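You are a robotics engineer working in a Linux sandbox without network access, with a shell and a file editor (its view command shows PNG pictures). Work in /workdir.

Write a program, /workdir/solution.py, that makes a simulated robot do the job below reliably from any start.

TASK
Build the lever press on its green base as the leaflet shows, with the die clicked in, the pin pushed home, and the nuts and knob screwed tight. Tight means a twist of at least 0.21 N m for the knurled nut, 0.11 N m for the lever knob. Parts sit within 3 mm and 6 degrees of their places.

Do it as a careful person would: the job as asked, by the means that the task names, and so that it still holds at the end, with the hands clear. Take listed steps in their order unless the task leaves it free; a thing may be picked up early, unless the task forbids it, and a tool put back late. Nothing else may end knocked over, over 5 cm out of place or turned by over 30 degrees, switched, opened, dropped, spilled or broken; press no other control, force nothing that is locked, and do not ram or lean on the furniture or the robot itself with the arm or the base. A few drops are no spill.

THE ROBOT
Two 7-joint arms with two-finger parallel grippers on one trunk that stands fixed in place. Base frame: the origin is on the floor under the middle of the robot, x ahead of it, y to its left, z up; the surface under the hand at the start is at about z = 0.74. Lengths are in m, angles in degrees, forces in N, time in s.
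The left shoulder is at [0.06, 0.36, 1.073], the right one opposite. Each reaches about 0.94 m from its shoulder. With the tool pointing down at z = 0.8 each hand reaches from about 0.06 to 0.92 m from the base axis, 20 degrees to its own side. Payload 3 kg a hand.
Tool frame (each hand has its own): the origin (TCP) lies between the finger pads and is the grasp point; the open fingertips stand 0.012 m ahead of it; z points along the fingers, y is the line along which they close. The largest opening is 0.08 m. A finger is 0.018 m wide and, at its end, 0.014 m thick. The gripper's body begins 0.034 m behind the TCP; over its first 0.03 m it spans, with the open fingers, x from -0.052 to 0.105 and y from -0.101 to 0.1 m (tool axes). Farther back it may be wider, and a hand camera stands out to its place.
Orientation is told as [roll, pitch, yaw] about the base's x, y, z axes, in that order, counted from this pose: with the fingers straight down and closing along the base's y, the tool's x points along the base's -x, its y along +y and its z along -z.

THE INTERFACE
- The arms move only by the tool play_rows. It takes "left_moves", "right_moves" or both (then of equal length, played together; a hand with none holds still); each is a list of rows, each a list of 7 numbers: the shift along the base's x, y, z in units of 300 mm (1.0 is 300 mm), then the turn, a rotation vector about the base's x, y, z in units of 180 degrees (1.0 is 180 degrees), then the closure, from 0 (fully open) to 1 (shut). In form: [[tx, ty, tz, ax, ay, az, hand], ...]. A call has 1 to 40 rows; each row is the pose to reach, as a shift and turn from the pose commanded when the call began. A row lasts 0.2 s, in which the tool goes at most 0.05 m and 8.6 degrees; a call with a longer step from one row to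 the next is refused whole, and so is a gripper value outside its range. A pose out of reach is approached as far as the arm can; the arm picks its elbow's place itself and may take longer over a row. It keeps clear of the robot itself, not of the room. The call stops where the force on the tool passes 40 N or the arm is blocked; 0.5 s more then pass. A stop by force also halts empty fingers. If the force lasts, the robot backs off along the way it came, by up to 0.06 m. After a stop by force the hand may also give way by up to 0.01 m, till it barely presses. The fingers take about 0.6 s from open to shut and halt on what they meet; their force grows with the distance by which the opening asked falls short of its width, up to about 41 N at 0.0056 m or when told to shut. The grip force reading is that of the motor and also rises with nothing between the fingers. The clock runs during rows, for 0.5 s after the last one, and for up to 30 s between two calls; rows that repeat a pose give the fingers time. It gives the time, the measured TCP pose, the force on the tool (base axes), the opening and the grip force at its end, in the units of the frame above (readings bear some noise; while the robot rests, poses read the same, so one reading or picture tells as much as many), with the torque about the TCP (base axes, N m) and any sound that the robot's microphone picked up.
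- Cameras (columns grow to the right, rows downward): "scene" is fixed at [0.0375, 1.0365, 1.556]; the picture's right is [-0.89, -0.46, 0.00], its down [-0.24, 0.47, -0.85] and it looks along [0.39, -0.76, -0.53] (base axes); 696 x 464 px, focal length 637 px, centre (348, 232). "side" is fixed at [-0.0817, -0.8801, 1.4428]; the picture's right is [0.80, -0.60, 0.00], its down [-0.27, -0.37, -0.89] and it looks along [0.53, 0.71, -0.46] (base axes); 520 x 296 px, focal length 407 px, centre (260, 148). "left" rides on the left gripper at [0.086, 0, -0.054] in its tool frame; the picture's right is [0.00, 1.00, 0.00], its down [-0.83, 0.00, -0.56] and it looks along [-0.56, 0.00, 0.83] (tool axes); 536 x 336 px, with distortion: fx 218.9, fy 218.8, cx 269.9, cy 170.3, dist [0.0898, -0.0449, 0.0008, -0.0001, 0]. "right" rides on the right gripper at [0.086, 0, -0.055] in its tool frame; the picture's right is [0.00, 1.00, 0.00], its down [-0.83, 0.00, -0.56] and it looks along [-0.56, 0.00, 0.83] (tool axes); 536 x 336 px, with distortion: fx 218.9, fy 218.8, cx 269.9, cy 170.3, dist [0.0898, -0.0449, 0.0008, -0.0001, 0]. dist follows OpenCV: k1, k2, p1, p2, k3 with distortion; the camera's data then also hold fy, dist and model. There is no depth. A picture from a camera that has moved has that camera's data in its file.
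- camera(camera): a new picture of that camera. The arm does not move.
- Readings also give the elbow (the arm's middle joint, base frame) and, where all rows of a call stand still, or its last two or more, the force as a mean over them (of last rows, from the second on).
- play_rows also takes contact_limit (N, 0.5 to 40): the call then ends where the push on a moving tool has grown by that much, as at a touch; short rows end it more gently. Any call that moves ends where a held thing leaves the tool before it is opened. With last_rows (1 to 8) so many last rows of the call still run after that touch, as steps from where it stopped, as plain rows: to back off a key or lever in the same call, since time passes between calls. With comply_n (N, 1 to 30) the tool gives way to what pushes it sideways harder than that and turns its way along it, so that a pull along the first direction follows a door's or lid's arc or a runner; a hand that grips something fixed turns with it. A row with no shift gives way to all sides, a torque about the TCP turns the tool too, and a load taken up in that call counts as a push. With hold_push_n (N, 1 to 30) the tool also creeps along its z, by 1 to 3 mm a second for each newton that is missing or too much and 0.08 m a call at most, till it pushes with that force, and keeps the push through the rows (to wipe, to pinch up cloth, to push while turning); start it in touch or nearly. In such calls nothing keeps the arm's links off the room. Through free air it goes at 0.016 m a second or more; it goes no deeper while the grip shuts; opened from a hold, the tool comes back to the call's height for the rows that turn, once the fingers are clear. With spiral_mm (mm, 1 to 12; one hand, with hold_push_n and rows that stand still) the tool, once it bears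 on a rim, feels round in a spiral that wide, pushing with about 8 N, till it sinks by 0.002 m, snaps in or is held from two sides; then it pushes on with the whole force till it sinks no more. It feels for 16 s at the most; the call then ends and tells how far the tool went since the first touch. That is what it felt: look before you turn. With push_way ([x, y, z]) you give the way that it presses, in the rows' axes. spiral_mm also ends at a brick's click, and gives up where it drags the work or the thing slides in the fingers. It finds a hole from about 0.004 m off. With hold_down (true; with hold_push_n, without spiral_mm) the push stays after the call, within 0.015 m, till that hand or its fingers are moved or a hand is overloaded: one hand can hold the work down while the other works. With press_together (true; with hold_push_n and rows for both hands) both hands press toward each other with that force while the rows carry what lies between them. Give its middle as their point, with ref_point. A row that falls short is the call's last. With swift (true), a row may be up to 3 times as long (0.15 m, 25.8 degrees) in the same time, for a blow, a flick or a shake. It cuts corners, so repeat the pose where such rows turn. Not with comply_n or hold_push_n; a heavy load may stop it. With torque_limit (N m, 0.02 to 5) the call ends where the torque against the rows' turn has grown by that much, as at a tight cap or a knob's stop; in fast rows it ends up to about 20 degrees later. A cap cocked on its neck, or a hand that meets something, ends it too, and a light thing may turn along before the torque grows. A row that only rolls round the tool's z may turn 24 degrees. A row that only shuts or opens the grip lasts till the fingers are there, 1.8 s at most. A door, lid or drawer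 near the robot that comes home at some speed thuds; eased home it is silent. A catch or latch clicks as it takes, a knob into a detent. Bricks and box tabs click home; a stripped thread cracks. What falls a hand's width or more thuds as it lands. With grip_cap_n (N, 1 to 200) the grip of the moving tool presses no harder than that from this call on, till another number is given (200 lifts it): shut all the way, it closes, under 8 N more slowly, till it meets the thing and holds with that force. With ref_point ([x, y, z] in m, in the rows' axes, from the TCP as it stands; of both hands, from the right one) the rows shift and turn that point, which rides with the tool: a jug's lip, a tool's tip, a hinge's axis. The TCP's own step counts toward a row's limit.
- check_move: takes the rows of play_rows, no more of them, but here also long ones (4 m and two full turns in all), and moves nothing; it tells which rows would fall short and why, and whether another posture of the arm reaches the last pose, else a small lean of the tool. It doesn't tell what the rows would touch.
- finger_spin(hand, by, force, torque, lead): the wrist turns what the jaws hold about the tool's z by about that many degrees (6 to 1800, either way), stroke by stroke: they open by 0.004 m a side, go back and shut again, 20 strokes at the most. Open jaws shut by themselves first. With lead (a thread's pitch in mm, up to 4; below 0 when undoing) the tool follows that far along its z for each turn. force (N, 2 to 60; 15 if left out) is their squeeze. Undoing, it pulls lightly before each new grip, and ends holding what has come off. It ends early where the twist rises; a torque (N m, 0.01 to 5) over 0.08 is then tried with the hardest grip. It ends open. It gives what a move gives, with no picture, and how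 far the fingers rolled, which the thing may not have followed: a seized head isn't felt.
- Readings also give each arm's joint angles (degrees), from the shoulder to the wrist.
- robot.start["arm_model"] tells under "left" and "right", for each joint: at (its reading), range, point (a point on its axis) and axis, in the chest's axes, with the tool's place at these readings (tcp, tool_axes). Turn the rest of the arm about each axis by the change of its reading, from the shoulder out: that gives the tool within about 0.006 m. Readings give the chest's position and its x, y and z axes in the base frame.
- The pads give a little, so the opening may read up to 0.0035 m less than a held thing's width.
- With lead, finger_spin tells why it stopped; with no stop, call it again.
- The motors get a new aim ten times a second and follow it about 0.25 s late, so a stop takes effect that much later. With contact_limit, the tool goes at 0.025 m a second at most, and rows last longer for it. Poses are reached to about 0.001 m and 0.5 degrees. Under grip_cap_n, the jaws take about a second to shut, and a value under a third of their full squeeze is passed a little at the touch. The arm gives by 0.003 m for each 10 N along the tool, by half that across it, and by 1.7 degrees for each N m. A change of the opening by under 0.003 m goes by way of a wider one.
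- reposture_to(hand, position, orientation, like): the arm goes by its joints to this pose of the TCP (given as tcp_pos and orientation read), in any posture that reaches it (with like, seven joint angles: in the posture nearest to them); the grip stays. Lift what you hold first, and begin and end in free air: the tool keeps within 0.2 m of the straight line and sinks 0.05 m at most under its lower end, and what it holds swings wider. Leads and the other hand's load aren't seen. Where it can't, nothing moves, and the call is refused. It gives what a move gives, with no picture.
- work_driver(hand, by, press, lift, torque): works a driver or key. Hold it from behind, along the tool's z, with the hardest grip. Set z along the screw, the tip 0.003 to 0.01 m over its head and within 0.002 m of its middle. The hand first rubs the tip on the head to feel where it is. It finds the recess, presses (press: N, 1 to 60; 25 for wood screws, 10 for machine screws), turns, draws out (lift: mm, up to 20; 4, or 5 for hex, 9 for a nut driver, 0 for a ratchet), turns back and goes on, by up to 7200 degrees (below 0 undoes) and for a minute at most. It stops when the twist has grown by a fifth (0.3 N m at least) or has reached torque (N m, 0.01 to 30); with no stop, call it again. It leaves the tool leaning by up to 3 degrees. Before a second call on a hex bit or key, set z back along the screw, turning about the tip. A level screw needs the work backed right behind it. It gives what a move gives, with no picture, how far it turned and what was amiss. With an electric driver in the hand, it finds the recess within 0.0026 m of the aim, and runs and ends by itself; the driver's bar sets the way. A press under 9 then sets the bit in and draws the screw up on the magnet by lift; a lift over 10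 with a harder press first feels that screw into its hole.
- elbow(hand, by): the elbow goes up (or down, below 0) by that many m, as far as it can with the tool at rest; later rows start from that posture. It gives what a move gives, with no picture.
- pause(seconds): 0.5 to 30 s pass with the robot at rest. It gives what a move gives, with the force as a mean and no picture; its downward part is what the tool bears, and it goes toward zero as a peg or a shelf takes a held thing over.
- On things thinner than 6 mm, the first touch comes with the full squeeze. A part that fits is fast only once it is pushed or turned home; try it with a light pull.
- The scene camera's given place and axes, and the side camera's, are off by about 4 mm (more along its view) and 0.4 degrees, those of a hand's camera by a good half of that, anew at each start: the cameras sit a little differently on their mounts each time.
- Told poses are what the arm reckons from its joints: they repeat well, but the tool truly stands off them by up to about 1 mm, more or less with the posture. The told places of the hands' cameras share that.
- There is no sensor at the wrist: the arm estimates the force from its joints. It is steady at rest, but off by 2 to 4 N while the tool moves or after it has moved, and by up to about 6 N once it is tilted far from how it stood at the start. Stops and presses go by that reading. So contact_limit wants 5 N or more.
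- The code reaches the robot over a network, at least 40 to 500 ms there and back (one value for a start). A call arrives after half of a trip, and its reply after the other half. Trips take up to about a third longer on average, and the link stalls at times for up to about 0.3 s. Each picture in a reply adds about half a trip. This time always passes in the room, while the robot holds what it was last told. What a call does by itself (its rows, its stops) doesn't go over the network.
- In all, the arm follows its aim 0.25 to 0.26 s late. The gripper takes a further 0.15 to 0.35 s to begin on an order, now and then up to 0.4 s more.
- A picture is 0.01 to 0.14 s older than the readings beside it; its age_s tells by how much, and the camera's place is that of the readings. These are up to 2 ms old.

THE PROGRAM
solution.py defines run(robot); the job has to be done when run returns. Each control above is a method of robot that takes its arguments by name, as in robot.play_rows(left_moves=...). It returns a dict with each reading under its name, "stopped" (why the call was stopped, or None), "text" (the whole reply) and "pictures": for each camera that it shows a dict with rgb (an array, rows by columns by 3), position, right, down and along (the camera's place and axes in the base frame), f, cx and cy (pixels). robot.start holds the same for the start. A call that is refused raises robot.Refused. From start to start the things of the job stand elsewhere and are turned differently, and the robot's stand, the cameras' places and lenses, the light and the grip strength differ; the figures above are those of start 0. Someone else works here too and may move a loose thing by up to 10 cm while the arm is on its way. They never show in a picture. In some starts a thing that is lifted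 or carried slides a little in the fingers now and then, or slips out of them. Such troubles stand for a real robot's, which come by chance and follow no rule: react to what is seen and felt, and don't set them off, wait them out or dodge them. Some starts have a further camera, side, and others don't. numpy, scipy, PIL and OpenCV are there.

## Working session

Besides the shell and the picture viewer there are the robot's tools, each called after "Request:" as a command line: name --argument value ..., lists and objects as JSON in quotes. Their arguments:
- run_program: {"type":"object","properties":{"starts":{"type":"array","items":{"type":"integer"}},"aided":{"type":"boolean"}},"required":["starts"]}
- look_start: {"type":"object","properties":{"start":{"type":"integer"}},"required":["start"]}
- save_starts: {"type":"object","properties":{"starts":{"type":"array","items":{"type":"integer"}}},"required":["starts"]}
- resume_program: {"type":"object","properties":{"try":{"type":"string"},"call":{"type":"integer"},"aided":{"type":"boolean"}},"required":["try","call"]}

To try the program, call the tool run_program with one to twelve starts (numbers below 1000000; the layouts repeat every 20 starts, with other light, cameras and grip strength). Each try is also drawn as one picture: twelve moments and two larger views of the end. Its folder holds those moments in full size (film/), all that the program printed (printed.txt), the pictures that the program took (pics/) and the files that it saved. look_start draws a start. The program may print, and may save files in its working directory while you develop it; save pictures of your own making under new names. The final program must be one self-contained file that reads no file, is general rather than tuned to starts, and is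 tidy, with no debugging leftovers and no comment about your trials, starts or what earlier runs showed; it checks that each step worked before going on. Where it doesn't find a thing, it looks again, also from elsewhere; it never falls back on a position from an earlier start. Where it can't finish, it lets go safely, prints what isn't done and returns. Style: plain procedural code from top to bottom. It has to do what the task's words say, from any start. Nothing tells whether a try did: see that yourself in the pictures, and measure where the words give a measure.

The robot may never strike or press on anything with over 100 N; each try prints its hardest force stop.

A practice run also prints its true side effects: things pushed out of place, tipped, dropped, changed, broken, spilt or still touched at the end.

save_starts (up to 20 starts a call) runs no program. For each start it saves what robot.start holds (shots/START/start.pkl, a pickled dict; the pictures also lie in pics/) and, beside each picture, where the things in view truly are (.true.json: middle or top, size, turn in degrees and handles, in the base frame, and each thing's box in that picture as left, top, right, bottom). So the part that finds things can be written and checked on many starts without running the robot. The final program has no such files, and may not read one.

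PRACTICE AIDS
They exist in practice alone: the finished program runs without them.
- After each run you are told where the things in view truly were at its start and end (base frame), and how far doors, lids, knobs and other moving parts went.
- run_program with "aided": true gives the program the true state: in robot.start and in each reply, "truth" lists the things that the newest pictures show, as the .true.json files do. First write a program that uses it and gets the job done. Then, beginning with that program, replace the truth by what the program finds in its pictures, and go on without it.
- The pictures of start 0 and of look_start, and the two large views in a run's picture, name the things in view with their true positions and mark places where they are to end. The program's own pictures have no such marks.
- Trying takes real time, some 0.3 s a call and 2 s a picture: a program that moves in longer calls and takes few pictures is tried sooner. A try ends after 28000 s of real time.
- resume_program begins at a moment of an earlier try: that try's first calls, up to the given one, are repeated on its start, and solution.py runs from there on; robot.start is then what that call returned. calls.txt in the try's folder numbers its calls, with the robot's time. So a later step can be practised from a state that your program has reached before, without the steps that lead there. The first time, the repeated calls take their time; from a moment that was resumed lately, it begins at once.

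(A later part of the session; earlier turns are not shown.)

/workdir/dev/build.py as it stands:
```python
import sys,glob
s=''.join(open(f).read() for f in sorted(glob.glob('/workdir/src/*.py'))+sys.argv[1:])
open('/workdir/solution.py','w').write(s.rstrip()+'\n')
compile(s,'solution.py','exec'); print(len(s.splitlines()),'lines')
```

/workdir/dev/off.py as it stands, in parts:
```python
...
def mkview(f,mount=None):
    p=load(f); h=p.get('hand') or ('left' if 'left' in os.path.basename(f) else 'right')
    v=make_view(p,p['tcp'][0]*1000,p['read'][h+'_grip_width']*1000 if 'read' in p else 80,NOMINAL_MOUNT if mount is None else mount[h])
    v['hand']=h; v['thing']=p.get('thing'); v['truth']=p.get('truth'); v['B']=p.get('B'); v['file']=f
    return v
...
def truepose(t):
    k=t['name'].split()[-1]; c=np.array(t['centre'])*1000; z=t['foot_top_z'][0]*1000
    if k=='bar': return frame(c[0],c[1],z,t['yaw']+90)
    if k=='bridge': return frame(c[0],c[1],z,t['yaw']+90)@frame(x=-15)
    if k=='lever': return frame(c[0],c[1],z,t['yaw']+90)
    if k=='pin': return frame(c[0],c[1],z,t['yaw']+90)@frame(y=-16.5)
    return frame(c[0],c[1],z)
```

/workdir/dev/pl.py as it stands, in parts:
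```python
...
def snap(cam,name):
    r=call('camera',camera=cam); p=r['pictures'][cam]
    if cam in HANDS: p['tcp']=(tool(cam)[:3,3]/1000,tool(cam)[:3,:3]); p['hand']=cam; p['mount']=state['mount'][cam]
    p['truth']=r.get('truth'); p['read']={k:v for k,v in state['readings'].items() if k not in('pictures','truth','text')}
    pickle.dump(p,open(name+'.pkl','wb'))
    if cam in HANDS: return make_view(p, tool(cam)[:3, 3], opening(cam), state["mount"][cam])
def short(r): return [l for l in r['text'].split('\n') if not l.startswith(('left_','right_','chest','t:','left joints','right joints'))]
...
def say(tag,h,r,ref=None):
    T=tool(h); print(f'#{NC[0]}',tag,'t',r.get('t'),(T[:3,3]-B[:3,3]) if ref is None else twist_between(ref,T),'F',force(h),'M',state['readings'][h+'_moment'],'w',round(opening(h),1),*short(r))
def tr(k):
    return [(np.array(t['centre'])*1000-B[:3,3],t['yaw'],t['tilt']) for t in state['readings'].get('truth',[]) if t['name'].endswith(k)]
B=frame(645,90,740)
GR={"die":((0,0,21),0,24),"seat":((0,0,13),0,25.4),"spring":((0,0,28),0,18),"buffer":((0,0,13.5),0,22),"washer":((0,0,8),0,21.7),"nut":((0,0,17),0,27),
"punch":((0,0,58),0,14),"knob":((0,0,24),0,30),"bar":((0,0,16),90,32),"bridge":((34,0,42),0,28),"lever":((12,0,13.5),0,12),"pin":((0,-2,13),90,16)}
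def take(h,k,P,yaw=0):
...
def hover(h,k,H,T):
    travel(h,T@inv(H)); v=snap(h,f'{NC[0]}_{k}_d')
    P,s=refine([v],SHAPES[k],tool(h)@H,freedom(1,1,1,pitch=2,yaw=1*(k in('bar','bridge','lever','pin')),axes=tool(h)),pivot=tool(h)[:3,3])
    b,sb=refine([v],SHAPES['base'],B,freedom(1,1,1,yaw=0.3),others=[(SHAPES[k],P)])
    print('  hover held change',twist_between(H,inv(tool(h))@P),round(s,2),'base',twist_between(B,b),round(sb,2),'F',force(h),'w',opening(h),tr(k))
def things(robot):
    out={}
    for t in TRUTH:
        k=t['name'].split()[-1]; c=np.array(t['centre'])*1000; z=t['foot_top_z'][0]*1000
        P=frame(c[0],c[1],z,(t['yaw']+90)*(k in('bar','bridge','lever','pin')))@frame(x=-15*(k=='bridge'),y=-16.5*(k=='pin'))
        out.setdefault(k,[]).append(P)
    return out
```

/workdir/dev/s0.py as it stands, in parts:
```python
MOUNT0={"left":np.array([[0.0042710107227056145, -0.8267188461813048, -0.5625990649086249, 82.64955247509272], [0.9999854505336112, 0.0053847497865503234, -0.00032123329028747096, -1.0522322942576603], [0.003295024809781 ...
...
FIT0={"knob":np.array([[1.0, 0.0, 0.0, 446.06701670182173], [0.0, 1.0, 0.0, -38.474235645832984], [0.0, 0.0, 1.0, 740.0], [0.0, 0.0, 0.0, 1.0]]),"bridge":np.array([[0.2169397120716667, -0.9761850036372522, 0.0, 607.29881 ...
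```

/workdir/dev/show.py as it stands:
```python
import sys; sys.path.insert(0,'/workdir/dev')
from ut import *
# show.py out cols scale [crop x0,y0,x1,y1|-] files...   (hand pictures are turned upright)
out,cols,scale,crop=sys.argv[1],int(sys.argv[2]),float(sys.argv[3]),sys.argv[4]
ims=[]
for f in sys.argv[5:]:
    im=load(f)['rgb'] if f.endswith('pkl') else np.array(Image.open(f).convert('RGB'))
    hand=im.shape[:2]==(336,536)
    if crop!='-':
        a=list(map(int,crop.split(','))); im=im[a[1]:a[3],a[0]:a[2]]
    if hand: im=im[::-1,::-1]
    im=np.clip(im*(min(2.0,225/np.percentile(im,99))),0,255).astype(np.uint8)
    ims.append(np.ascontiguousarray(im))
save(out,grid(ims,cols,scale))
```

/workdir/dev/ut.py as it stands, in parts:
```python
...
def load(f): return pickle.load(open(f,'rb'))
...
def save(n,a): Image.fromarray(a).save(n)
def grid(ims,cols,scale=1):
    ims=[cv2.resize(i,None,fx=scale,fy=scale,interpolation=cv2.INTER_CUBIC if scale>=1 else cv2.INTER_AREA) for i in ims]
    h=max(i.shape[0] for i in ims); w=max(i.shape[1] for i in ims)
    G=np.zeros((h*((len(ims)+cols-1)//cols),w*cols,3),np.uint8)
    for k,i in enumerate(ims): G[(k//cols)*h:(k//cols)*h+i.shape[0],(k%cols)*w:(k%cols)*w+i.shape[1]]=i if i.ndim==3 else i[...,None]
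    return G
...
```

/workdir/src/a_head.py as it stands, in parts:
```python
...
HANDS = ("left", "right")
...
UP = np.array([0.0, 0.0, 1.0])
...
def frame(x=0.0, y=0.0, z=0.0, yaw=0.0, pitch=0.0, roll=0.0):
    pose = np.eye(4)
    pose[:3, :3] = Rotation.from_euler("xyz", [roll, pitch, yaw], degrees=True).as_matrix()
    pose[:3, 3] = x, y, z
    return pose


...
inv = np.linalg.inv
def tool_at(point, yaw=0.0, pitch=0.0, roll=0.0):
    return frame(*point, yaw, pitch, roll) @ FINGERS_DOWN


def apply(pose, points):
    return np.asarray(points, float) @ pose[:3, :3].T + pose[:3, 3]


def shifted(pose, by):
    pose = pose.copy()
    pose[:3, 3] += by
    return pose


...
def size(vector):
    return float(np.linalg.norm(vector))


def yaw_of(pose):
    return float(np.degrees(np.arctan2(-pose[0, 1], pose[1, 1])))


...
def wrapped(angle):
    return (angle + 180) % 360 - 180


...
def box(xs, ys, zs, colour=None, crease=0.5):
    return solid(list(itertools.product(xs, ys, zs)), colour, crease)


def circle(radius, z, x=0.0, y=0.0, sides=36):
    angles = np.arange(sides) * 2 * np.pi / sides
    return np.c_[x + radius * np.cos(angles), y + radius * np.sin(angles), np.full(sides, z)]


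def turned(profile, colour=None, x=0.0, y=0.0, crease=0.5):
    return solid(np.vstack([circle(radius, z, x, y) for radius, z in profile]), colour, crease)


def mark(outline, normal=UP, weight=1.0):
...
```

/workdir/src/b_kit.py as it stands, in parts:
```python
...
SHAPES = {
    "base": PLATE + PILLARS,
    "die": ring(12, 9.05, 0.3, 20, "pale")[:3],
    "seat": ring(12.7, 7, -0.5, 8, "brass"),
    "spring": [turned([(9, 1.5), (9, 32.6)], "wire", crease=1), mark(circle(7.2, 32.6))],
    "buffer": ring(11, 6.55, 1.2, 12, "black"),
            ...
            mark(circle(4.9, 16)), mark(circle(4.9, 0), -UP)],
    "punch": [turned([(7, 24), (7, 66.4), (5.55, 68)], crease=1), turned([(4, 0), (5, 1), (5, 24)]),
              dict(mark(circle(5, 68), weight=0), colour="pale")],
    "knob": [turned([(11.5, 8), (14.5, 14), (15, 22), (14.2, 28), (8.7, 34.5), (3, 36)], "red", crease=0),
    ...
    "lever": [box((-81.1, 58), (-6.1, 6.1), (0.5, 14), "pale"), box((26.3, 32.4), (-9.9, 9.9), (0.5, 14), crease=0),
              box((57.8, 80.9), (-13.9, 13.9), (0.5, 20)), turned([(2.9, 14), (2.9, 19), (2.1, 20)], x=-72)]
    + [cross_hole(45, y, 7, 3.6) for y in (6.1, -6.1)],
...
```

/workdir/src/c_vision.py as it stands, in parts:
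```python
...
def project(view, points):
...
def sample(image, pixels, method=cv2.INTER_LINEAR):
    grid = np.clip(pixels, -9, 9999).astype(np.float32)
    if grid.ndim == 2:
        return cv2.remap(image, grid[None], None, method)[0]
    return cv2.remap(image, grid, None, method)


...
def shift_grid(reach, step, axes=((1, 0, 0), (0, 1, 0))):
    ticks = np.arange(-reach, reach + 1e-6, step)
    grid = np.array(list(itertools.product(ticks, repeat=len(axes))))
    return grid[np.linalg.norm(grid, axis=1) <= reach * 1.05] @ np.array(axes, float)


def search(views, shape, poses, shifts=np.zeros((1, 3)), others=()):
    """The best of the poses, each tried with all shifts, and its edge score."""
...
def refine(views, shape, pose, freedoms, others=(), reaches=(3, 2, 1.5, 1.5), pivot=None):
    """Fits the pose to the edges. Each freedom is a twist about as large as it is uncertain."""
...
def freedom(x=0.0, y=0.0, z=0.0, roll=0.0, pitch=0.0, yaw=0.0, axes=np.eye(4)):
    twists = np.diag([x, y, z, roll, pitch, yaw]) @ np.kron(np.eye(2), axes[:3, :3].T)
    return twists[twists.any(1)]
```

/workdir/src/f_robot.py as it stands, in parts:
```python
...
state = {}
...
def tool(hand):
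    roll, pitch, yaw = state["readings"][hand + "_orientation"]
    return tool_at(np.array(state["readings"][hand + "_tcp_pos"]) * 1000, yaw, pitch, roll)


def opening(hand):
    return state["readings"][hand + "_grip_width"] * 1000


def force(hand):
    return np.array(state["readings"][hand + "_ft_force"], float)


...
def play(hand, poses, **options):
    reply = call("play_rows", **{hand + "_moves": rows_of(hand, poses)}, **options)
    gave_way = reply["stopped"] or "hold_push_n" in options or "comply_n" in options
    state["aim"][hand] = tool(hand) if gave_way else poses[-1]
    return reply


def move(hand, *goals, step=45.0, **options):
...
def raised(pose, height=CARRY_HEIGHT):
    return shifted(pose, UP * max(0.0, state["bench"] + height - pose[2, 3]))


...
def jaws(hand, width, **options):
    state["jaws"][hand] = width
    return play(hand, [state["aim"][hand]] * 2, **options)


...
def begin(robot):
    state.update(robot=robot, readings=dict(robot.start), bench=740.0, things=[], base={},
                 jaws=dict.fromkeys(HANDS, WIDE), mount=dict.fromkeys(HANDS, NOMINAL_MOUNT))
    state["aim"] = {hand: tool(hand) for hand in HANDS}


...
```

```bash
cd /workdir && head -7 runs/013_start0/printed.txt | cut -c1-250; cat > dev/p3.py <<'EOF'
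def run(robot):
    begin(robot); state['mount']=MOUNT0; T=things(robot); NC[0]=635
    h='right'; k='pin'; state['jaws'][h]=0
    at=lambda x,y,z,yaw=0: B@frame(x,y+0.7*(h=='right'),z,yaw)
    H=inv(tool_at((0,-2,13),90))
    pin=lambda y: at(34,y,121.3)@frame(pitch=12)@frame(z=-7)
    r=move(h,pin(-22)@inv(H),step=1.5,contact_limit=6); say('pin in',h,r,pin(-24)@inv(H)); snap(h,f'{NC[0]}_{k}_in'); print(tr(k),tr('lever'))
    if tool(h)[1,3]<B[1,3]-45:
        r=play(h,[state['aim'][h]]*4,hold_push_n=8,spiral_mm=3,push_way=[0,1,0]); say('spiral',h,r,pin(-24)@inv(H))
    for n in (8,15):
        r=play(h,[state['aim'][h]]*12,hold_push_n=n,push_way=[0,1,0]); say(f'push {n}',h,r,pin(-24)@inv(H))
    r=jaws(h,GR[k][2]+6); say('open',h,r); snap(h,f'{NC[0]}_{k}_in'); print(tr(k),tr('lever'))
    k='knob'
    H=take(h,k,FIT0[k],30)
    hover(h,k,H,at(-83,0,139))
    r=move(h,at(-83,0,128)@inv(H),step=0.7,contact_limit=5); say(k+' down',h,r,at(-83,0,128)@inv(H)); snap(h,f'{NC[0]}_{k}_in'); print(tr(k),tr('lever'),tr('bar'))
EOF
python dev/build.py dev/pl.py dev/s0.py dev/p3.py
```

```text
#617 down lever t 981.9 [-0.39  0.35 -0.19  0.22  0.18  0.19] F [-0.5 -1.1  1.4] M [0.2, -0.09, 0.17] w 28.2
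#618 shut t 983.3 [-0.39  0.35 -0.09  0.22  0.18  0.19] F [-1.1 -0.4  2.3] M [0.13, -0.12, 0.15] w 12.0
  fit [ 0.63 -0.08  0.09  0.    0.    0.1 ] 0.8 held [-0.47 -0.31 -0.05  0.2  -0.2   0.19] [-0.54 -0.11 -0.05  0.2  -0.2  -0.06] 0.88
#620 lift t 985.0 [  28.8 -320.3   43.8] F [-0.1  0.1 -2.2] M [-0.13, -0.15, 0.1] w 12.0
  hover held change [-0.19 -0.06 -0.27 -0.   -0.49 -0.03] 0.77 base [-0.08  0.94  0.41  0.    0.    0.27] 0.33 F [-2.1  2.3 -2.6] w 12.0 [(array([-12.,   0., 147.]), -90.0, 0)]
#623 lever down t 992.7 [ 0.77  0.4   0.85  0.1  -0.2   0.1 ] F [ 3.   0.5 -0.7] M [0.05, -0.19, 0.29] w 12.0
#624 open t 994.1 [  0.3   0.9 128. ] F [ 0.1 -0.2  0.3] M [-0.04, -0.04, 0.08] w 19.8
603 lines
```

Request:
resume_program --try "013_start0" --call 635 --aided true

```text
start 0: the program ran to its end; ended at 1040 s after 20 calls; force stops 0; side effects: press knob is still touched; picture: runs/014_start0/film.png
truly, at the start (base frame, m): spring seat middle [0.776, 0.101, 0.744], turned -143.0 degrees; return spring middle [0.511, 0.308, 0.757], turned 117.0 degrees; rubber buffer middle [0.734, -0.003, 0.746], turned -145.0 degrees; thick washer middle [0.475, -0.102, 0.76], turned -79.0 degrees; spring seat middle [0.53, 0.254, 0.744], turned -9.0 degrees; return spring middle [0.725, 0.373, 0.757], turned 179.0 degrees; rubber buffer middle [0.681, 0.397, 0.746], turned -180.0 degrees; thick washer middle [0.484, -0.151, 0.76], turned -79.0 degrees; slide bar middle [0.617, 0.288, 0.747], turned -89.0 degrees; punch middle [0.455, 0.135, 0.78], turned -103.0 degrees; press bridge middle [0.61, -0.068, 0.765], turned -13.0 degrees; press lever middle [0.66, -0.229, 0.75], turned -97.0 degrees; pivot pin middle [0.474, 0.045, 0.747],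 turned -114.0 degrees; nest die middle [0.698, 0.278, 0.75], turned -127.0 degrees; knurled nut middle [0.542, -0.203, 0.748], turned 175.0 degrees; knurled nut middle [0.55, 0.102, 0.748], turned 131.0 degrees
truly, at the end (base frame, m): spring seat middle [0.645, 0.042, 0.758], turned -141.0 degrees; return spring middle [0.645, 0.137, 0.779], turned 118.0 degrees; rubber buffer middle [0.646, 0.042, 0.816], turned -145.0 degrees; thick washer middle [0.644, 0.138, 0.839], turned -81.0 degrees; spring seat middle [0.645, 0.138, 0.758], turned -9.0 degrees; return spring middle [0.645, 0.041, 0.779], turned 178.0 degrees; rubber buffer middle [0.645, 0.138, 0.816], turned -179.0 degrees; thick washer middle [0.645, 0.042, 0.839], turned -83.0 degrees; slide bar middle [0.645, 0.09, 0.803], turned -90.0 degrees; punch middle [0.646, 0.09, 0.82], turned -76.0 degrees; press bridge middle [0.66, 0.09, 0.848], turned -89.0 degrees; press lever middle [0.634, 0.09, 0.864], turned -90.0 degrees; pivot pin middle [0.679, 0.081, 0.861], turned 167.0 degrees; nest die middle [0.645, 0.09, 0.758], turned -127.0 degrees; knurled nut middle [0.645, 0.042, 0.85], turned 17.0 degrees; knurled nut middle [0.645, 0.138, 0.85], turned -10.0 degrees
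#637 pin in t 1013.9 [ 0.25  0.2   0.13 -0.1   0.1  -0.  ] F [ 1.6 -4.6  0.7] M [-0.21, -0.05, 0.23] w 14.4
[(array([ 34.,  -8., 121.]), -180.0, 90)] [(array([-11.,   0., 124.]), -90.0, 1)]
#639 push 8 t 1017.1 [ 0.45  0.2   0.03 -0.1   0.1  -0.  ] F [-0.6 -8.7  2.5] M [-0.09, -0.04, 0.09] w 14.4
#640 push 15 t 1020.0 [ 1.25  0.4   0.13 -0.2   0.2   0.2 ] F [ -3.9 -14.7   2.5] M [0.13, -0.14, 0.33] w 14.4
#641 open t 1022.0 [ 36.4 -25.  127.3] F [ 0.7 -0.7  0.7] M [0.13, -0.12, 0.05] w 22.5
[(array([ 35.,  -8., 121.]), 167.0, 93)] [(array([-11.,   0., 124.]), -90.0, 1)]
#648 down knob t 1030.5 [-0.07 -0.29 -0.11  0.17  0.1   0.  ] F [1.6 1.8 2.3] M [-0.2, 0.12, 0.06] w 46.5
#649 shut t 1032.4 [-0.07 -0.29 -0.11  0.17  0.1   0.  ] F [1.2 1.7 2.3] M [-0.12, 0.05, 0.06] w 28.5
  fit [ 0.51 -0.13  0.01  0.    0.    0.  ] 0.87 held [-0.21  0.14 -0.1   0.2  -0.    0.  ] [-0.92 -0.27 -0.11  0.2  -0.    0.  ] 0.56
#651 lift t 1034.1 [-198.5 -128.8   53.3] F [-0.2 -0.1  2.1] M [-0.17, 0.05, 0.08] w 28.5
  hover held change [-0.59 -0.07  0.11 -0.   -1.4  -0.  ] 0.48 base [ 0.27  1.28 -0.02  0.    0.    0.13] 0.54 F [-0.4 -1.   3.2] w 28.5 []
#654 knob down t 1040.3 [ 0.18  0.11  3.7  -0.04 -0.14 -0.  ] F [0.7 0.1 2.9] M [0.03, -0.03, 0.07] w 28.5 stopped in row 14 (right hand): the force on the tool changed by as much as was asked; the commanded pose now lies on the row's line, as far along as the tool got
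[] [(array([-11.,   0., 124.]), -90.0, 1)] [(array([ 0.,  0., 63.]), -90.0, 0)]
```

```bash
cd /workdir
cat > dev/p3.py <<'EOF'
def run(robot):
    begin(robot); state['mount']=MOUNT0; T=things(robot); NC[0]=655
    h='right'; state['jaws'][h]=0; k='knob'
    A=tool_at(tool(h)[:3,3],30); mz=lambda: state['readings'][h+'_moment'][2]
    def at(a,dz): return shifted(A,-UP*dz)@frame(yaw=a)
    move('left',tool_at(B[:3,3]+[-83,190,120],-90,-45))
    tot=0; a0=0
    for i in range(12):
        dz=min(tot/360*0.8,3)
        if i: jaws(h,36); move(h,at(-60,dz)); jaws(h,0); a0=-60
        m=[]
        for a in range(a0+20,61,20):
            r=play(h,[at(a,dz)]); m.append(mz()); tot+=20
            if short(r): m.append(short(r))
        snap('left',f'L{i:02d}'); t=tr(k); snap(h,f'R{i:02d}'); print(NC[0],tot,force(h),m,round(opening(h),1),t,tr(k),tr('lever'))
    jaws(h,40)
    move(h,raised(state['aim'][h],260)); snap('left','L99')
EOF
python dev/build.py dev/pl.py dev/s0.py dev/p3.py
```

```text
604 lines
```

Request:
resume_program --try "014_start0" --call 655 --aided true

```text
start 0: the program ran to its end; ended at 1183 s after 130 calls; force stops 0; side effects: none; picture: runs/015_start0/film.png
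truly, at the start (base frame, m): spring seat middle [0.776, 0.101, 0.744], turned -143.0 degrees; return spring middle [0.511, 0.308, 0.757], turned 117.0 degrees; rubber buffer middle [0.734, -0.003, 0.746], turned -145.0 degrees; thick washer middle [0.475, -0.102, 0.76], turned -79.0 degrees; spring seat middle [0.53, 0.254, 0.744], turned -9.0 degrees; return spring middle [0.725, 0.373, 0.757], turned 179.0 degrees; rubber buffer middle [0.681, 0.397, 0.746], turned -180.0 degrees; thick washer middle [0.484, -0.151, 0.76], turned -79.0 degrees; slide bar middle [0.617, 0.288, 0.747], turned -89.0 degrees; punch middle [0.455, 0.135, 0.78], turned -103.0 degrees; press bridge middle [0.61, -0.068, 0.765], turned -13.0 degrees; press lever middle [0.66, -0.229, 0.75], turned -97.0 degrees; pivot pin middle [0.474, 0.045, 0.747], turned -114.0 degrees; nest die middle [0.698, 0.278, 0.75], turned -127.0 degrees; knurled nut middle [0.542, -0.203, 0.748], turned 175.0 degrees; knurled nut middle [0.55, 0.102, 0.748], turned 131.0 degrees
truly, at the end (base frame, m): spring seat middle [0.645, 0.042, 0.758], turned -141.0 degrees; return spring middle [0.645, 0.137, 0.779], turned 118.0 degrees; rubber buffer middle [0.646, 0.042, 0.816], turned -145.0 degrees; thick washer middle [0.644, 0.138, 0.839], turned -81.0 degrees; spring seat middle [0.645, 0.138, 0.758], turned -9.0 degrees; return spring middle [0.645, 0.041, 0.779], turned 178.0 degrees; rubber buffer middle [0.645, 0.138, 0.816], turned -179.0 degrees; thick washer middle [0.645, 0.042, 0.839], turned -83.0 degrees; slide bar middle [0.645, 0.09, 0.803], turned -90.0 degrees; punch middle [0.646, 0.09, 0.82], turned -76.0 degrees; press bridge middle [0.66, 0.09, 0.848], turned -89.0 degrees; press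 lever middle [0.634, 0.089, 0.864], turned -90.0 degrees; pivot pin middle [0.679, 0.081, 0.861], turned 167.0 degrees; nest die middle [0.645, 0.09, 0.758], turned -127.0 degrees; knurled nut middle [0.645, 0.042, 0.85], turned 17.0 degrees; knurled nut middle [0.645, 0.138, 0.85], turned -10.0 degrees
661 60 [-1.   0.9  1.9] [0.07, 0.2, 0.03] 28.5 [] [] [(array([-11.,   0., 124.]), -89.0, 1)]
672 180 [ 2.4 -0.1  2.3] [-0.03, 0.08, 0.04, 0.11, 0.1, 0.23] 28.5 [] [] [(array([-11.,   0., 124.]), -90.0, 1)]
683 300 [ 6.7 -1.   1.2] [0.11, 0.1, 0.23, 0.09, 0.04, 0.09] 28.8 [] [] [(array([-11.,  -1., 124.]), -90.0, 1)]
694 420 [ 7.3 -0.7  2.9] [-0.11, 0.05, 0.05, 0.02, 0.13, -0.01] 28.5 [] [] [(array([-11.,  -1., 124.]), -89.0, 1)]
705 540 [6.  0.5 3.6] [0.1, 0.0, 0.01, 0.01, 0.06, 0.05] 28.5 [] [] [(array([-11.,   0., 124.]), -90.0, 1)]
716 660 [6.  0.4 0.6] [0.37, 0.02, 0.04, 0.17, 0.1, 0.06] 28.8 [] [] [(array([-11.,   0., 124.]), -90.0, 1)]
727 780 [5.1 0.8 1.9] [0.11, 0.13, 0.12, -0.08, -0.11, 0.02] 28.5 [] [] [(array([-11.,  -1., 124.]), -90.0, 1)]
738 900 [2.1 0.9 1.8] [0.24, 0.07, -0.06, 0.03, 0.23, -0.03] 28.5 [] [] [(array([-11.,   0., 124.]), -90.0, 1)]
749 1020 [3.5 1.9 2.2] [0.2, 0.16, 0.4, -0.01, 0.12, 0.03] 28.8 [] [] [(array([-11.,   0., 124.]), -90.0, 1)]
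760 1140 [4.4 0.6 0.3] [0.04, 0.12, 0.04, 0.07, 0.04, 0.17] 28.5 [] [] [(array([-11.,   0., 124.]), -90.0, 1)]
771 1260 [ 6.3 -1.2  2.1] [-0.01, 0.2, 0.03, 0.18, 0.01, 0.18] 28.5 [] [] [(array([-11.,  -1., 124.]), -90.0, 1)]
782 1380 [ 2.4 -1.9  2. ] [0.06, 0.0, -0.04, 0.13, -0.07, -0.07] 28.5 [] [] [(array([-11.,   0., 124.]), -90.0, 1)]
```

```bash
cd /workdir && python dev/show.py v/a.png 3 1.1 - runs/015_start0/{L00,L05,L11,R00,R11,L99}.pkl
```

```text
(no output)
```

View /workdir/v/a.png

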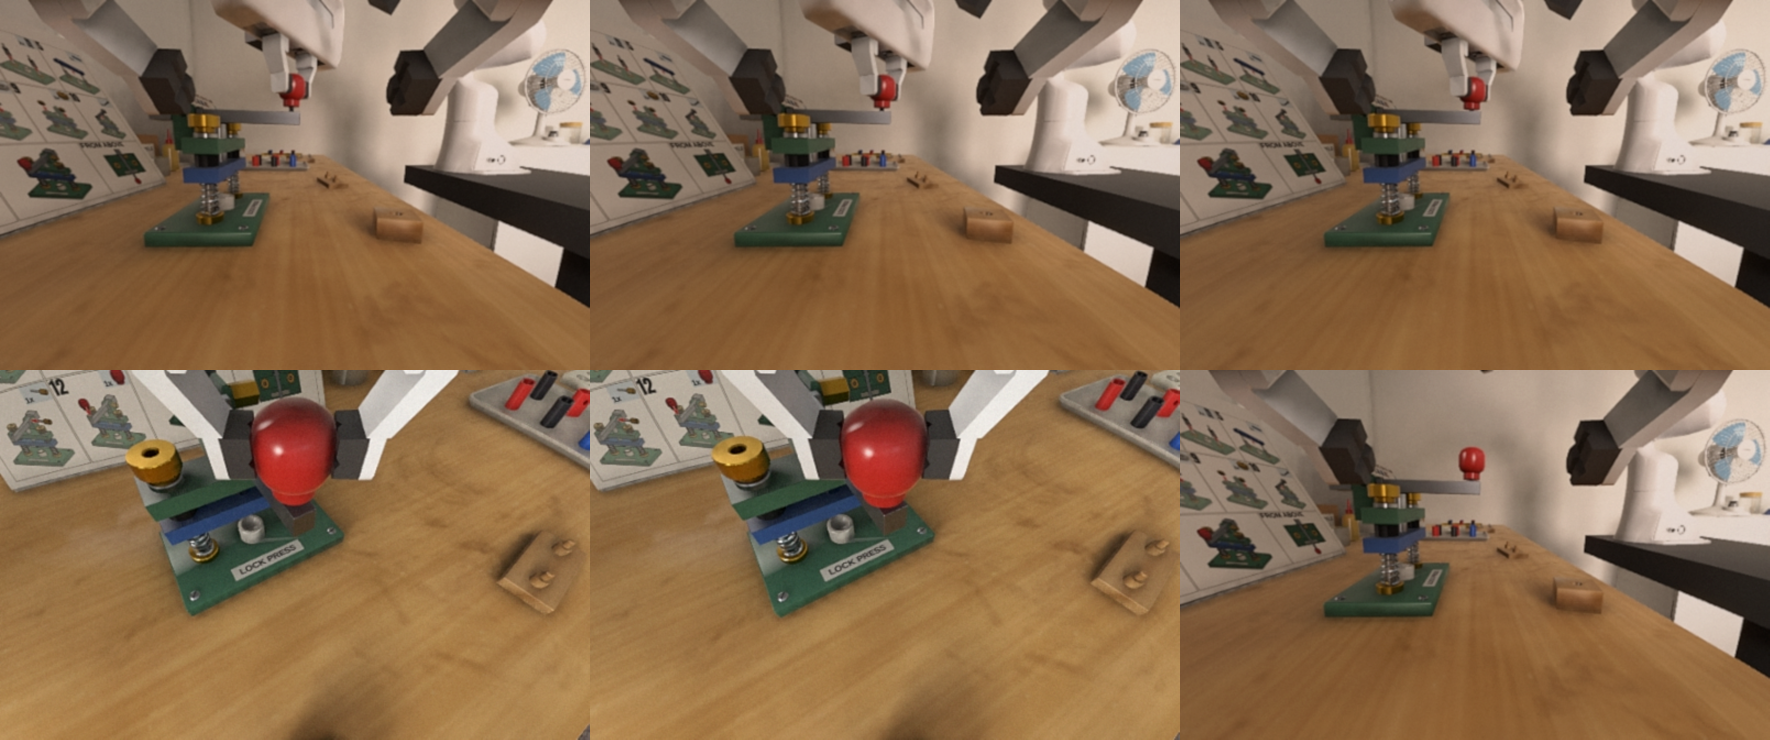

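```bash
cd /workdir && cat > dev/p3.py <<'EOF'
def run(robot):
    begin(robot); state['mount']=MOUNT0; T=things(robot); NC[0]=783
    h='right'; state['jaws'][h]=36; k='knob'
    A=tool_at(tool(h)[:3,3]+[0.8,0,0],30); mz=lambda: state['readings'][h+'_moment'][2]
    def at(a,dz): return shifted(A,-UP*dz)@frame(yaw=a)
    tot=1380
    for i in range(9):
        dz=1
        jaws(h,36); move(h,at(-60,dz)); jaws(h,0); a0=-60
        m=[]
        for a in range(a0+10,61,10):
            r=play(h,[at(a,dz)]); m.append(mz()); tot+=10
            if short(r): m.append(short(r))
        snap('left',f'L{i:02d}'); print(NC[0],tot,force(h),m,tr(k),tr('lever'))
    jaws(h,40)
    move(h,raised(state['aim'][h],260)); snap('left','L99')
EOF
python dev/build.py dev/pl.py dev/s0.py dev/p3.py
```

```text
603 lines
```

Request:
resume_program --try "015_start0" --call 783 --aided true

```text
start 0: the program ran to its end; ended at 1333 s after 147 calls; force stops 0; side effects: none; picture: runs/016_start0/film.png
truly, at the start (base frame, m): spring seat middle [0.776, 0.101, 0.744], turned -143.0 degrees; return spring middle [0.511, 0.308, 0.757], turned 117.0 degrees; rubber buffer middle [0.734, -0.003, 0.746], turned -145.0 degrees; thick washer middle [0.475, -0.102, 0.76], turned -79.0 degrees; spring seat middle [0.53, 0.254, 0.744], turned -9.0 degrees; return spring middle [0.725, 0.373, 0.757], turned 179.0 degrees; rubber buffer middle [0.681, 0.397, 0.746], turned -180.0 degrees; thick washer middle [0.484, -0.151, 0.76], turned -79.0 degrees; slide bar middle [0.617, 0.288, 0.747], turned -89.0 degrees; punch middle [0.455, 0.135, 0.78], turned -103.0 degrees; press bridge middle [0.61, -0.068, 0.765], turned -13.0 degrees; press lever middle [0.66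, -0.229, 0.75], turned -97.0 degrees; pivot pin middle [0.474, 0.045, 0.747], turned -114.0 degrees; nest die middle [0.698, 0.278, 0.75], turned -127.0 degrees; knurled nut middle [0.542, -0.203, 0.748], turned 175.0 degrees; knurled nut middle [0.55, 0.102, 0.748], turned 131.0 degrees
truly, at the end (base frame, m): spring seat middle [0.645, 0.042, 0.758], turned -141.0 degrees; return spring middle [0.645, 0.137, 0.779], turned 118.0 degrees; rubber buffer middle [0.645, 0.042, 0.816], turned -145.0 degrees; thick washer middle [0.644, 0.138, 0.839], turned -81.0 degrees; spring seat middle [0.645, 0.138, 0.758], turned -9.0 degrees; return spring middle [0.645, 0.041, 0.779], turned 178.0 degrees; rubber buffer middle [0.645, 0.138, 0.816], turned -179.0 degrees; thick washer middle [0.645, 0.042, 0.839], turned -83.0 degrees; slide bar middle [0.645, 0.09, 0.803], turned -90.0 degrees; punch middle [0.646, 0.09, 0.82], turned -76.0 degrees; press bridge middle [0.66, 0.09, 0.848], turned -89.0 degrees; press lever middle [0.634, 0.09, 0.864], turned -91.0 degrees; pivot pin middle [0.679, 0.081, 0.861], turned 166.0 degrees; nest die middle [0.645, 0.09, 0.758], turned -127.0 degrees; knurled nut middle [0.645, 0.042, 0.85], turned 17.0 degrees; knurled nut middle [0.645, 0.138, 0.85], turned -10.0 degrees
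799 1500 [ 1.6 -0.5  1.2] [0.09, 0.12, 0.14, 0.18, 0.16, 0.15, 0.2, 0.14, 0.01, 0.28, -0.05, 0.03] [] [(array([-11.,   0., 124.]), -90.0, 2)]
815 1620 [ 2.8 -0.8  1.6] [-0.07, 0.1, 0.13, 0.07, 0.17, 0.17, 0.1, 0.19, 0.12, 0.05, -0.03, 0.18] [] [(array([-11.,   0., 124.]), -90.0, 2)]
831 1740 [1.5 1.3 0.6] [-0.05, 0.22, 0.12, 0.11, 0.07, 0.08, 0.18, 0.21, 0.27, 0.03, 0.12, 0.22] [] [(array([-11.,  -1., 124.]), -90.0, 1)]
847 1860 [ 4.  -1.   1.2] [0.07, -0.03, 0.08, -0.06, 0.04, -0.03, 0.24, 0.08, -0.03, 0.09, 0.02, 0.11] [] [(array([-11.,   0., 124.]), -90.0, 1)]
863 1980 [-0.3  0.4  1.2] [0.15, 0.07, 0.09, 0.01, 0.11, 0.17, 0.1, 0.0, 0.21, 0.1, 0.18, -0.08] [] [(array([-11.,   0., 124.]), -90.0, 1)]
879 2100 [2.4 5.5 0.1] [-0.04, 0.11, 0.01, 0.27, 0.56, 0.4, 0.67, 0.56, 0.39, 0.26, 0.4, 0.61] [] [(array([-11.,   0., 124.]), -91.0, 1)]
895 2220 [0.5 6.9 1.2] [0.44, 0.36, 0.63, 0.28, 0.71, 0.49, 0.56, 0.48, 0.64, 0.49, 0.46, 0.63] [] [(array([-11.,   0., 124.]), -91.0, 1)]
911 2340 [-0.3  5.8  2.3] [0.42, 0.66, 0.57, 0.44, 0.54, 0.61, 0.45, 0.44, 0.37, 0.73, 0.51, 0.61] [] [(array([-11.,   0., 124.]), -91.0, 1)]
927 2460 [1.8 5.5 1.5] [0.56, 0.39, 0.77, 0.48, 0.74, 0.6, 0.54, 0.72, 0.68, 0.61, 0.58, 0.53] [] [(array([-11.,   0., 124.]), -91.0, 1)]
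```

```bash
cd /workdir
cat > src/e_find.py <<'EOF'
# ---------------------------------------------------------------- finding things

CELL = 2.0


def rise(value, low, high):
    return np.clip((value - low) / (high - low), 0, 1)


def colour_map(view, colour):
    """For each pixel, how much it looks like the colour when compared with the wood round it."""
    if colour not in view:
        small = cv2.resize(view["rgb"], None, fx=0.25, fy=0.25, interpolation=cv2.INTER_AREA)
        warmth = np.log((small[..., 0] + 8) / (small[..., 2] + 8))
        typical = cv2.medianBlur(small.astype(np.uint8), 13).astype(np.float32)
        wooden = (np.abs(small - typical).max(2) < 14) * (0.002 + rise(warmth, 0.2, 0.6) + rise(small[..., 0], 225, 250))
        wood = cv2.GaussianBlur(np.dstack([small * wooden[..., None], wooden]) + 1e-6, (0, 0), 4)
        wood = cv2.resize(wood[..., :3] / wood[..., 3:], view["rgb"].shape[1::-1])
        ratio = np.log((view["rgb"] + 8) / (wood + 8)).astype(np.float32)
        light, red, blue = ratio.mean(2), ratio[..., 0] - ratio[..., 1], ratio[..., 2] - ratio[..., 1]
        paled = blue / np.maximum(np.log((wood[..., 1] + 8) / (wood[..., 2] + 8)), 0.12)
        view.update(steel=rise(paled, 0.12, 0.4) * rise(red, -0.5, -0.35) * rise(light, -1.1, -0.7) * rise(red, 0.2, 0),
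                    brass=np.maximum(rise(blue, -0.1, -0.3), 0.5 * rise(light, 0.2, 0.4)) * rise(red, 0.5, 0.3),
                    black=rise(light, -0.35, -0.7) * rise(red, -0.55, -0.4) * rise(red, 0.3, 0.1),
                    red=rise(red, 0.2, 0.45), blue=rise(paled, 0.9, 1.3) * rise(red, -0.15, -0.3),
                    green=rise(red, -0.3, -0.45) * rise(paled, 1.3, 0.9))
    return view[colour].astype(np.float32)


def silhouette(size_px, shape, to_pixels):
    image = np.zeros(size_px, np.float32)
    for piece in shape:
        if piece.get("colour") and "corners" in piece:
            cv2.fillConvexPoly(image, cv2.convexHull((to_pixels(piece["corners"]) * 16).astype(np.int32)), 1, shift=4)
    return image


def colour_score(views, shape, pose):
    """How much of the shape has its own colour in the views."""
    total, area = 0.0, 1e-6
    for view, piece in itertools.product(views, shape):
        if piece.get("colour") and in_sight(view, pose[:3, 3]):
            inside = silhouette(view["mask"].shape, [piece], lambda corners: project(view, apply(pose, corners)))
            total += (inside * view["mask"] * colour_map(view, piece["colour"])).sum()
            area += (inside * view["mask"]).sum()
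    return total / area


def in_sight(view, point):
    return sample(view["mask"], project(view, [point]))[0] > 0.99


def best_views(views, point, count=4):
    showing = [view for view in views if in_sight(view, point)]
    return sorted(showing, key=lambda view: size(view["pose"][:3, 3] - point))[:count]


def bench_map(views, colour, places):
    """A colour's likeness at the places, averaged over the views with the nearer ones counting more."""
    total, weight = np.zeros(places.shape[:-1]), 1e-6
    for view in views:
        pixels = project(view, places)
        share = sample(view["mask"], pixels) * (300 / np.linalg.norm(places - view["pose"][:3, 3], axis=-1)) ** 4
        total, weight = total + share * sample(colour_map(view, colour), pixels), weight + share
    return (total / weight).astype(np.float32)


def find(views, shape, rest, round_, corner, far_corner, count):
    """The likeliest poses of a shape that lies as in `rest` somewhere between the corners, with scores."""
    xs, ys = (np.arange(low, high, CELL) for low, high in zip(corner, far_corner))
    layers = []
    for colour in sorted({piece["colour"] for piece in shape if piece.get("colour")}):
        pieces = [piece for piece in shape if piece.get("colour") == colour]
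        heights = apply(rest, pieces[0]["corners"])[:, 2]
        places = np.stack(np.meshgrid(xs, ys, 0.35 * heights.min() + 0.65 * heights.max()), -1)[:, :, 0]
        layers.append((pieces, bench_map(views, colour, places)))
    half = int(np.linalg.norm(apply(rest, corners_of(shape))[:, :2], axis=1).max() / CELL) + 8
    yaws = np.arange(0, 1 if round_ else 360, 6)
    merits = np.zeros((len(yaws), len(ys), len(xs)), np.float32)
    for (k, yaw), (pieces, layer) in itertools.product(enumerate(yaws), layers):
        inside = silhouette((2 * half + 1,) * 2, pieces,
                            lambda corners: apply(frame(yaw=yaw) @ rest, corners)[:, :2] / CELL + half)
        beside = cv2.dilate(inside, np.ones((13, 13))) - cv2.dilate(inside, np.ones((5, 5)))
        merits[k] += cv2.filter2D(layer, -1, inside / inside.sum() - beside / beside.sum()) / len(layers)
    found = []
    while len(found) < count and merits.max() > 0.1:
        k, row, column = np.unravel_index(merits.argmax(), merits.shape)
        merits[:, max(0, row - half // 2):row + half // 2, max(0, column - half // 2):column + half // 2] = 0
        turns = [0] if round_ else [turn + flip for turn in range(-9, 10, 3) for flip in (0, 180)]
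        poses = [frame(xs[column], ys[row], 0, yaws[k] + turn) @ rest for turn in turns]
        near = best_views(views, poses[0][:3, 3])
        pose = search(near, shape, poses, shift_grid(6 + half / 2, 1.2))[0]
        pose, score = refine(near, shape, pose, freedom(2, 2, yaw=0 if round_ else 2))
        found.append((score * rise(colour_score(near, shape, pose), -0.3, 0.4), pose))
    return found


EOF
python - <<'EOF'
import re
s=open('/workdir/src/b_kit.py').read()
s=s.replace('"pale"','"steel"').replace('"wire"','"steel"')
s=s.replace('''[turned([(7, 24), (7, 66.4), (5.55, 68)], crease=1), turned([(4, 0), (5, 1), (5, 24)]),
              dict(mark(circle(5, 68), weight=0), colour="steel")]''','''[turned([(7, 24), (7, 66.4), (5.55, 68)], "steel", crease=1), turned([(4, 0), (5, 1), (5, 24)])]''')
s=s.replace('box((57.8, 80.9), (-13.9, 13.9), (0.5, 20)), turned','box((57.8, 80.9), (-13.9, 13.9), (0.5, 20), "steel"), turned')
open('/workdir/src/b_kit.py','w').write(s)
s=open('/workdir/src/a_head.py').read()
s+='''def corners_of(shape):
    return np.vstack([piece["corners"] for piece in shape if "corners" in piece])


'''
open('/workdir/src/a_head.py','w').write(s)
EOF
cat > dev/findtest.py <<'EOF'
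exec(open('/workdir/dev/off.py').read())
from multiprocessing import Pool
C=load('dev/cal.pkl')
CNT=dict(die=1,seat=2,spring=2,buffer=2,washer=2,nut=2,punch=1,knob=1,bar=1,bridge=1,lever=1,pin=1)
def job(d):
    M={h:C[d,h][0] for h in HANDS}; b=C[d,'left'][1][:3,3]
    V=[mkview(f,M) for f in sorted(glob.glob(f'{d}/sur_*.pkl')+glob.glob(f'{d}/base_*[034].pkl'))]
    T={}
    for v in V:
        for t in v['truth']: T[tuple(t['centre'])]=t
    out={}; t0=time.time()
    for k,n in CNT.items():
        rest=frame(z=b[2]+{'washer':18,'punch':6}.get(k,0))
        F=find(V,SHAPES[k],rest,k not in('bar','bridge','lever','pin'),b[:2]+[-290,-430],b[:2]+[240,400],n+3)
        tp=[truepose(t) for t in T.values() if t['name'].endswith(k)]
        if k=='knob' and not tp: tp=[max(F,key=lambda f:f[0])[1]]
        ok=lambda p,q: size(p[:2,3]-q[:2,3])<4 and (k not in('bridge','lever','pin') or abs(wrapped(yaw_of(p)-yaw_of(q)))<5)
        good=[max([s for s,p in F if ok(p,q)]+[0]) for q in tp]
        bad=max([s for s,p in F if not any(ok(p,q) for q in tp)]+[0])
        out[k]=(min(good),bad)
    return d,out,time.time()-t0
print(' '*4,*[f'{k:>7}' for k in CNT])
for d,o,t in Pool(2).map(job,sorted(glob.glob('runs/005_*'))):
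    print(f'{d[14:]:>4}',*[f'{100*a:4.0f}/{100*b:2.0f}' for a,b in o.values()],round(t))
EOF
python dev/findtest.py
```

```text
         die    seat  spring  buffer  washer     nut   punch    knob     bar  bridge   lever     pin
   0   81/51   72/45   60/29    0/52   68/62   77/55    0/22   79/ 0   94/53   80/31   74/35   63/16 19
   1   56/39   77/61    0/31   78/71   72/43   75/74    0/27   89/ 0   92/56   78/33   75/53   68/19 18
  11   68/48   80/67   68/35   88/67   70/56   84/63    0/19   89/ 0   94/48   79/29   80/30   66/21 20
  12   77/43   81/40   65/37   86/71   70/61   74/57    0/39   88/ 0   91/53    0/24   72/53   69/24 18
  14   90/46   78/62    0/34   93/26   77/68   83/51    0/24   85/64   95/56   86/33   76/46   72/19 16
  15   79/43   57/45   63/41   87/25   75/65   65/67    0/38   83/ 0   90/55   75/21   65/43   68/18 16
  16   79/37   70/52   57/48   85/64   75/62   65/57    0/23   47/34   95/59   67/25   74/48   57/24 16
   2   84/40   78/46   59/40   92/63   77/65   76/52    0/17   89/ 0   95/53   24/24   75/42   75/14 17
   3   84/40   75/58    0/33   84/67   69/63   72/53    0/39   78/ 0   94/50   80/37   72/43   71/14 16
   4   86/47   84/57   62/58   87/72   68/62   76/56    0/35   79/ 0   95/56   79/28   73/48   75/20 17
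   5   82/41   75/61   63/43   88/67   70/63   88/48    0/10   87/11   94/53   75/31   76/32   71/38 16
   9   84/41   85/65   67/37   89/25   73/64   89/59    0/37   85/ 0   94/50   81/23   73/49   74/19 17
```

```bash
cd /workdir && cat > dev/cmap.py <<'EOF'
exec(open('/workdir/dev/off.py').read())
ims=[]
for f in sys.argv[1:]:
    v=mkview(f)
    c=sum(colour_map(v,k)[...,None]*np.array(q) for k,q in dict(steel=(160,160,160),brass=(255,200,0),black=(255,0,255),red=(255,0,0),blue=(0,0,255),green=(0,255,0)).items())
    ims+=[np.ascontiguousarray(np.clip(i,0,255).astype(np.uint8)[::-1,::-1]) for i in (v['rgb'],c*v['mask'][...,None])]
save('v/a.png',grid(ims,4,0.85))
EOF
python dev/cmap.py runs/005_start1/sur_left{0,1}.pkl runs/005_start12/sur_right3.pkl runs/005_start0/sur_right3.pkl runs/005_start16/sur_right0.pkl runs/005_start3/sur_left1.pkl
```

```text
(no output)
```

View /workdir/v/a.png

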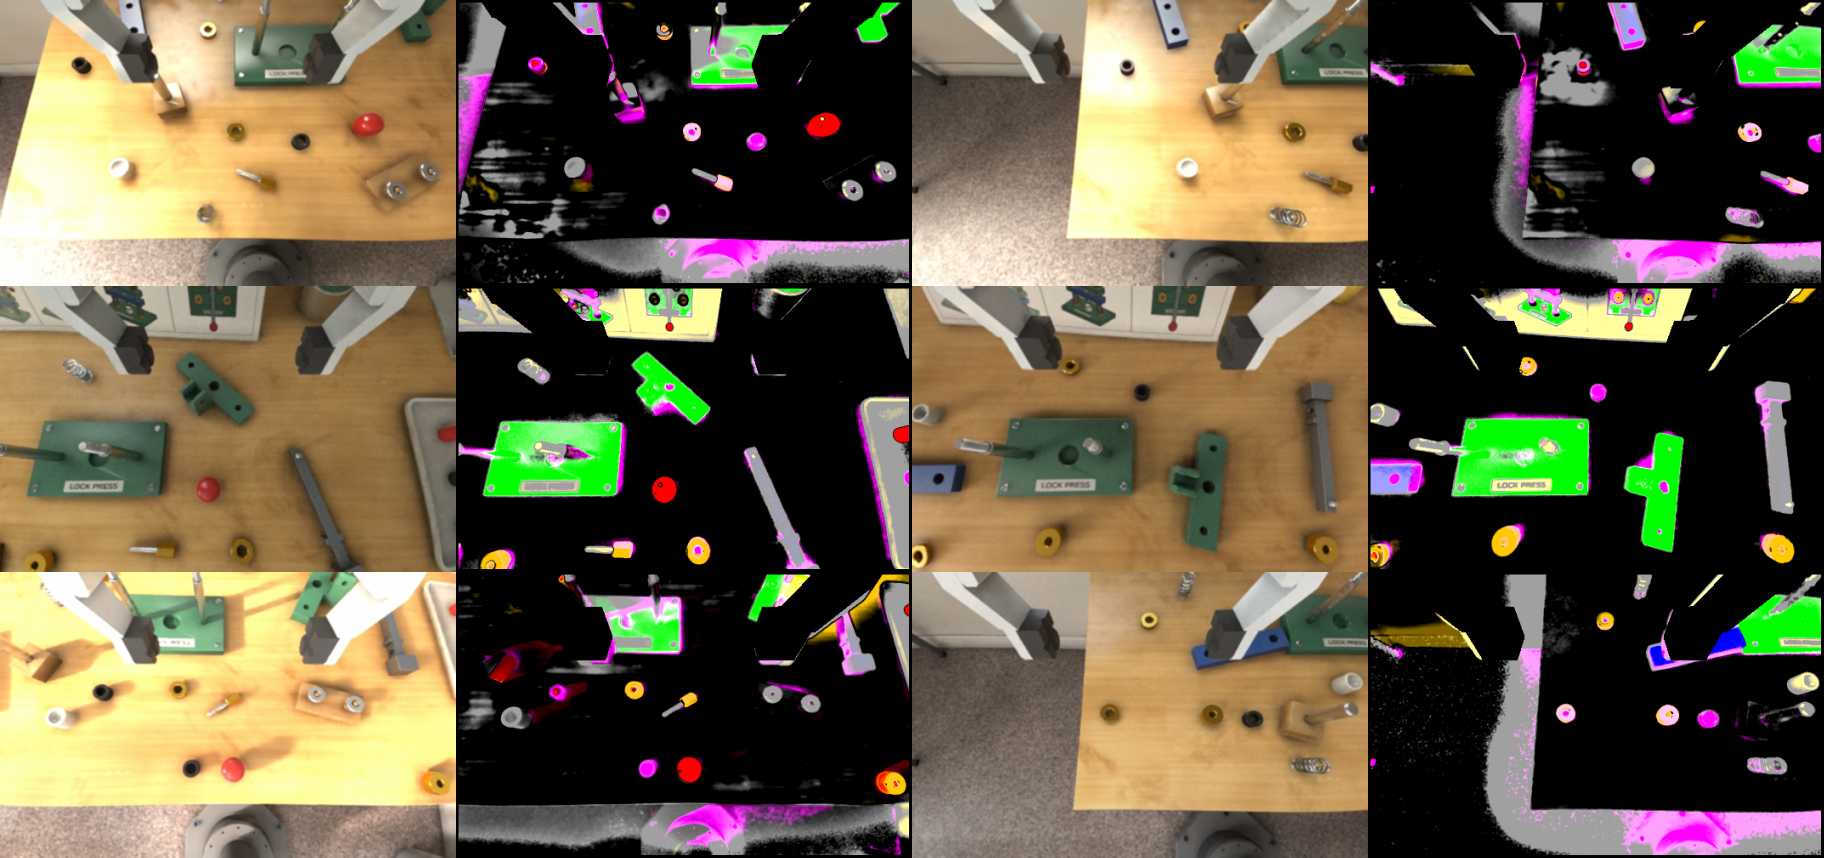

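```bash
cd /workdir && python - <<'EOF'
s=open('/workdir/src/b_kit.py').read()
s=s.replace('''[turned([(7, 24), (7, 66.4), (5.55, 68)], "steel", crease=1), turned([(4, 0), (5, 1), (5, 24)])]''','''[turned([(7, 24), (7, 66.4)], crease=0), turned([(7, 66.4), (5.55, 68)], "steel", crease=1),
              turned([(4, 0), (5, 1), (5, 24)])]''')
open('/workdir/src/b_kit.py','w').write(s)
s=open('/workdir/src/e_find.py').read()
s=s.replace('blue=rise(paled, 0.9, 1.3) * rise(red, -0.15, -0.3)','blue=rise(paled, 0.5, 1.1) * rise(red, -0.1, -0.3)')
open('/workdir/src/e_find.py','w').write(s)
s=open('/workdir/dev/findtest.py').read()
s=s.replace("F=find(V,SHAPES[k],","F=find(V,SHAPES[k][:2] if k=='punch' else SHAPES[k],").replace(",n+3)",",4 if k in('bar','bridge','lever','pin') else 14)")
s=s.replace("        out[k]=","        if min(good)<0.3: print(d,k,[q[:2,3] for q in tp],good,[(round(s,2),p[:2,3].round()) for s,p in sorted(F,key=lambda f:-f[0])[:3]])\n        out[k]=")
open('/workdir/dev/findtest.py','w').write(s)
EOF
python dev/findtest.py 2>&1 | sed 's/np.float64//g; s/array//g'
```

```text
         die    seat  spring  buffer  washer     nut   punch    knob     bar  bridge   lever     pin
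runs/005_start12 bridge [([737.23, -90.97]), ([796.79, -55.42])] [0, (0.5587929386805998)] [((0.56), ([797., -56.])), ((0.24), ([727., 104.])), ((0.2), ([679., 154.]))]
   0   81/54   72/45   60/31    0/63   68/62   77/55   63/19   79/45   94/53   80/31   74/35   63/16 19
   1   56/54   77/61   59/33   78/71   72/43   75/74   67/42   89/17   92/56   78/33   75/53   68/19 18
  11   68/49   80/67   68/35   88/67   70/56   84/63   77/29   89/13   94/48   79/29   80/30   66/21 18
  12   77/55   81/43   65/37   86/71   70/61   74/57   65/24   90/14   91/53    0/24   72/53   69/24 19
  14   90/52   78/63   68/34   93/62   77/68   83/51   72/28   85/64   95/56   86/33   76/46   72/19 18
  15   79/53   57/45   63/41   87/43   75/65   67/67   71/31   83/ 0   90/55   75/21   65/43   68/18 18
  16   79/56   70/53   57/48   85/65   75/62   65/57   68/28   48/35   95/59   67/25   74/48   57/24 19
   2   84/59   78/46   59/40   92/72   77/65   76/52   73/32   89/13   95/53   24/24   75/42   75/14 18
   3   84/54   75/59   61/33   84/67   69/63   72/53   67/35   78/ 0   94/50   80/37   72/43   71/14 19
   4   86/49   84/57   62/58   87/72   68/62   76/63   58/34   79/19   95/56   79/28   73/48   75/20 20
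   5   82/41   75/61   63/43   88/67   70/63   88/48   72/25   87/38   94/47   75/31   76/32   71/38 19
   9   84/51   85/65   67/37   89/72   73/64   89/73   66/43   85/44   94/50   81/23   73/49   74/19 20
```

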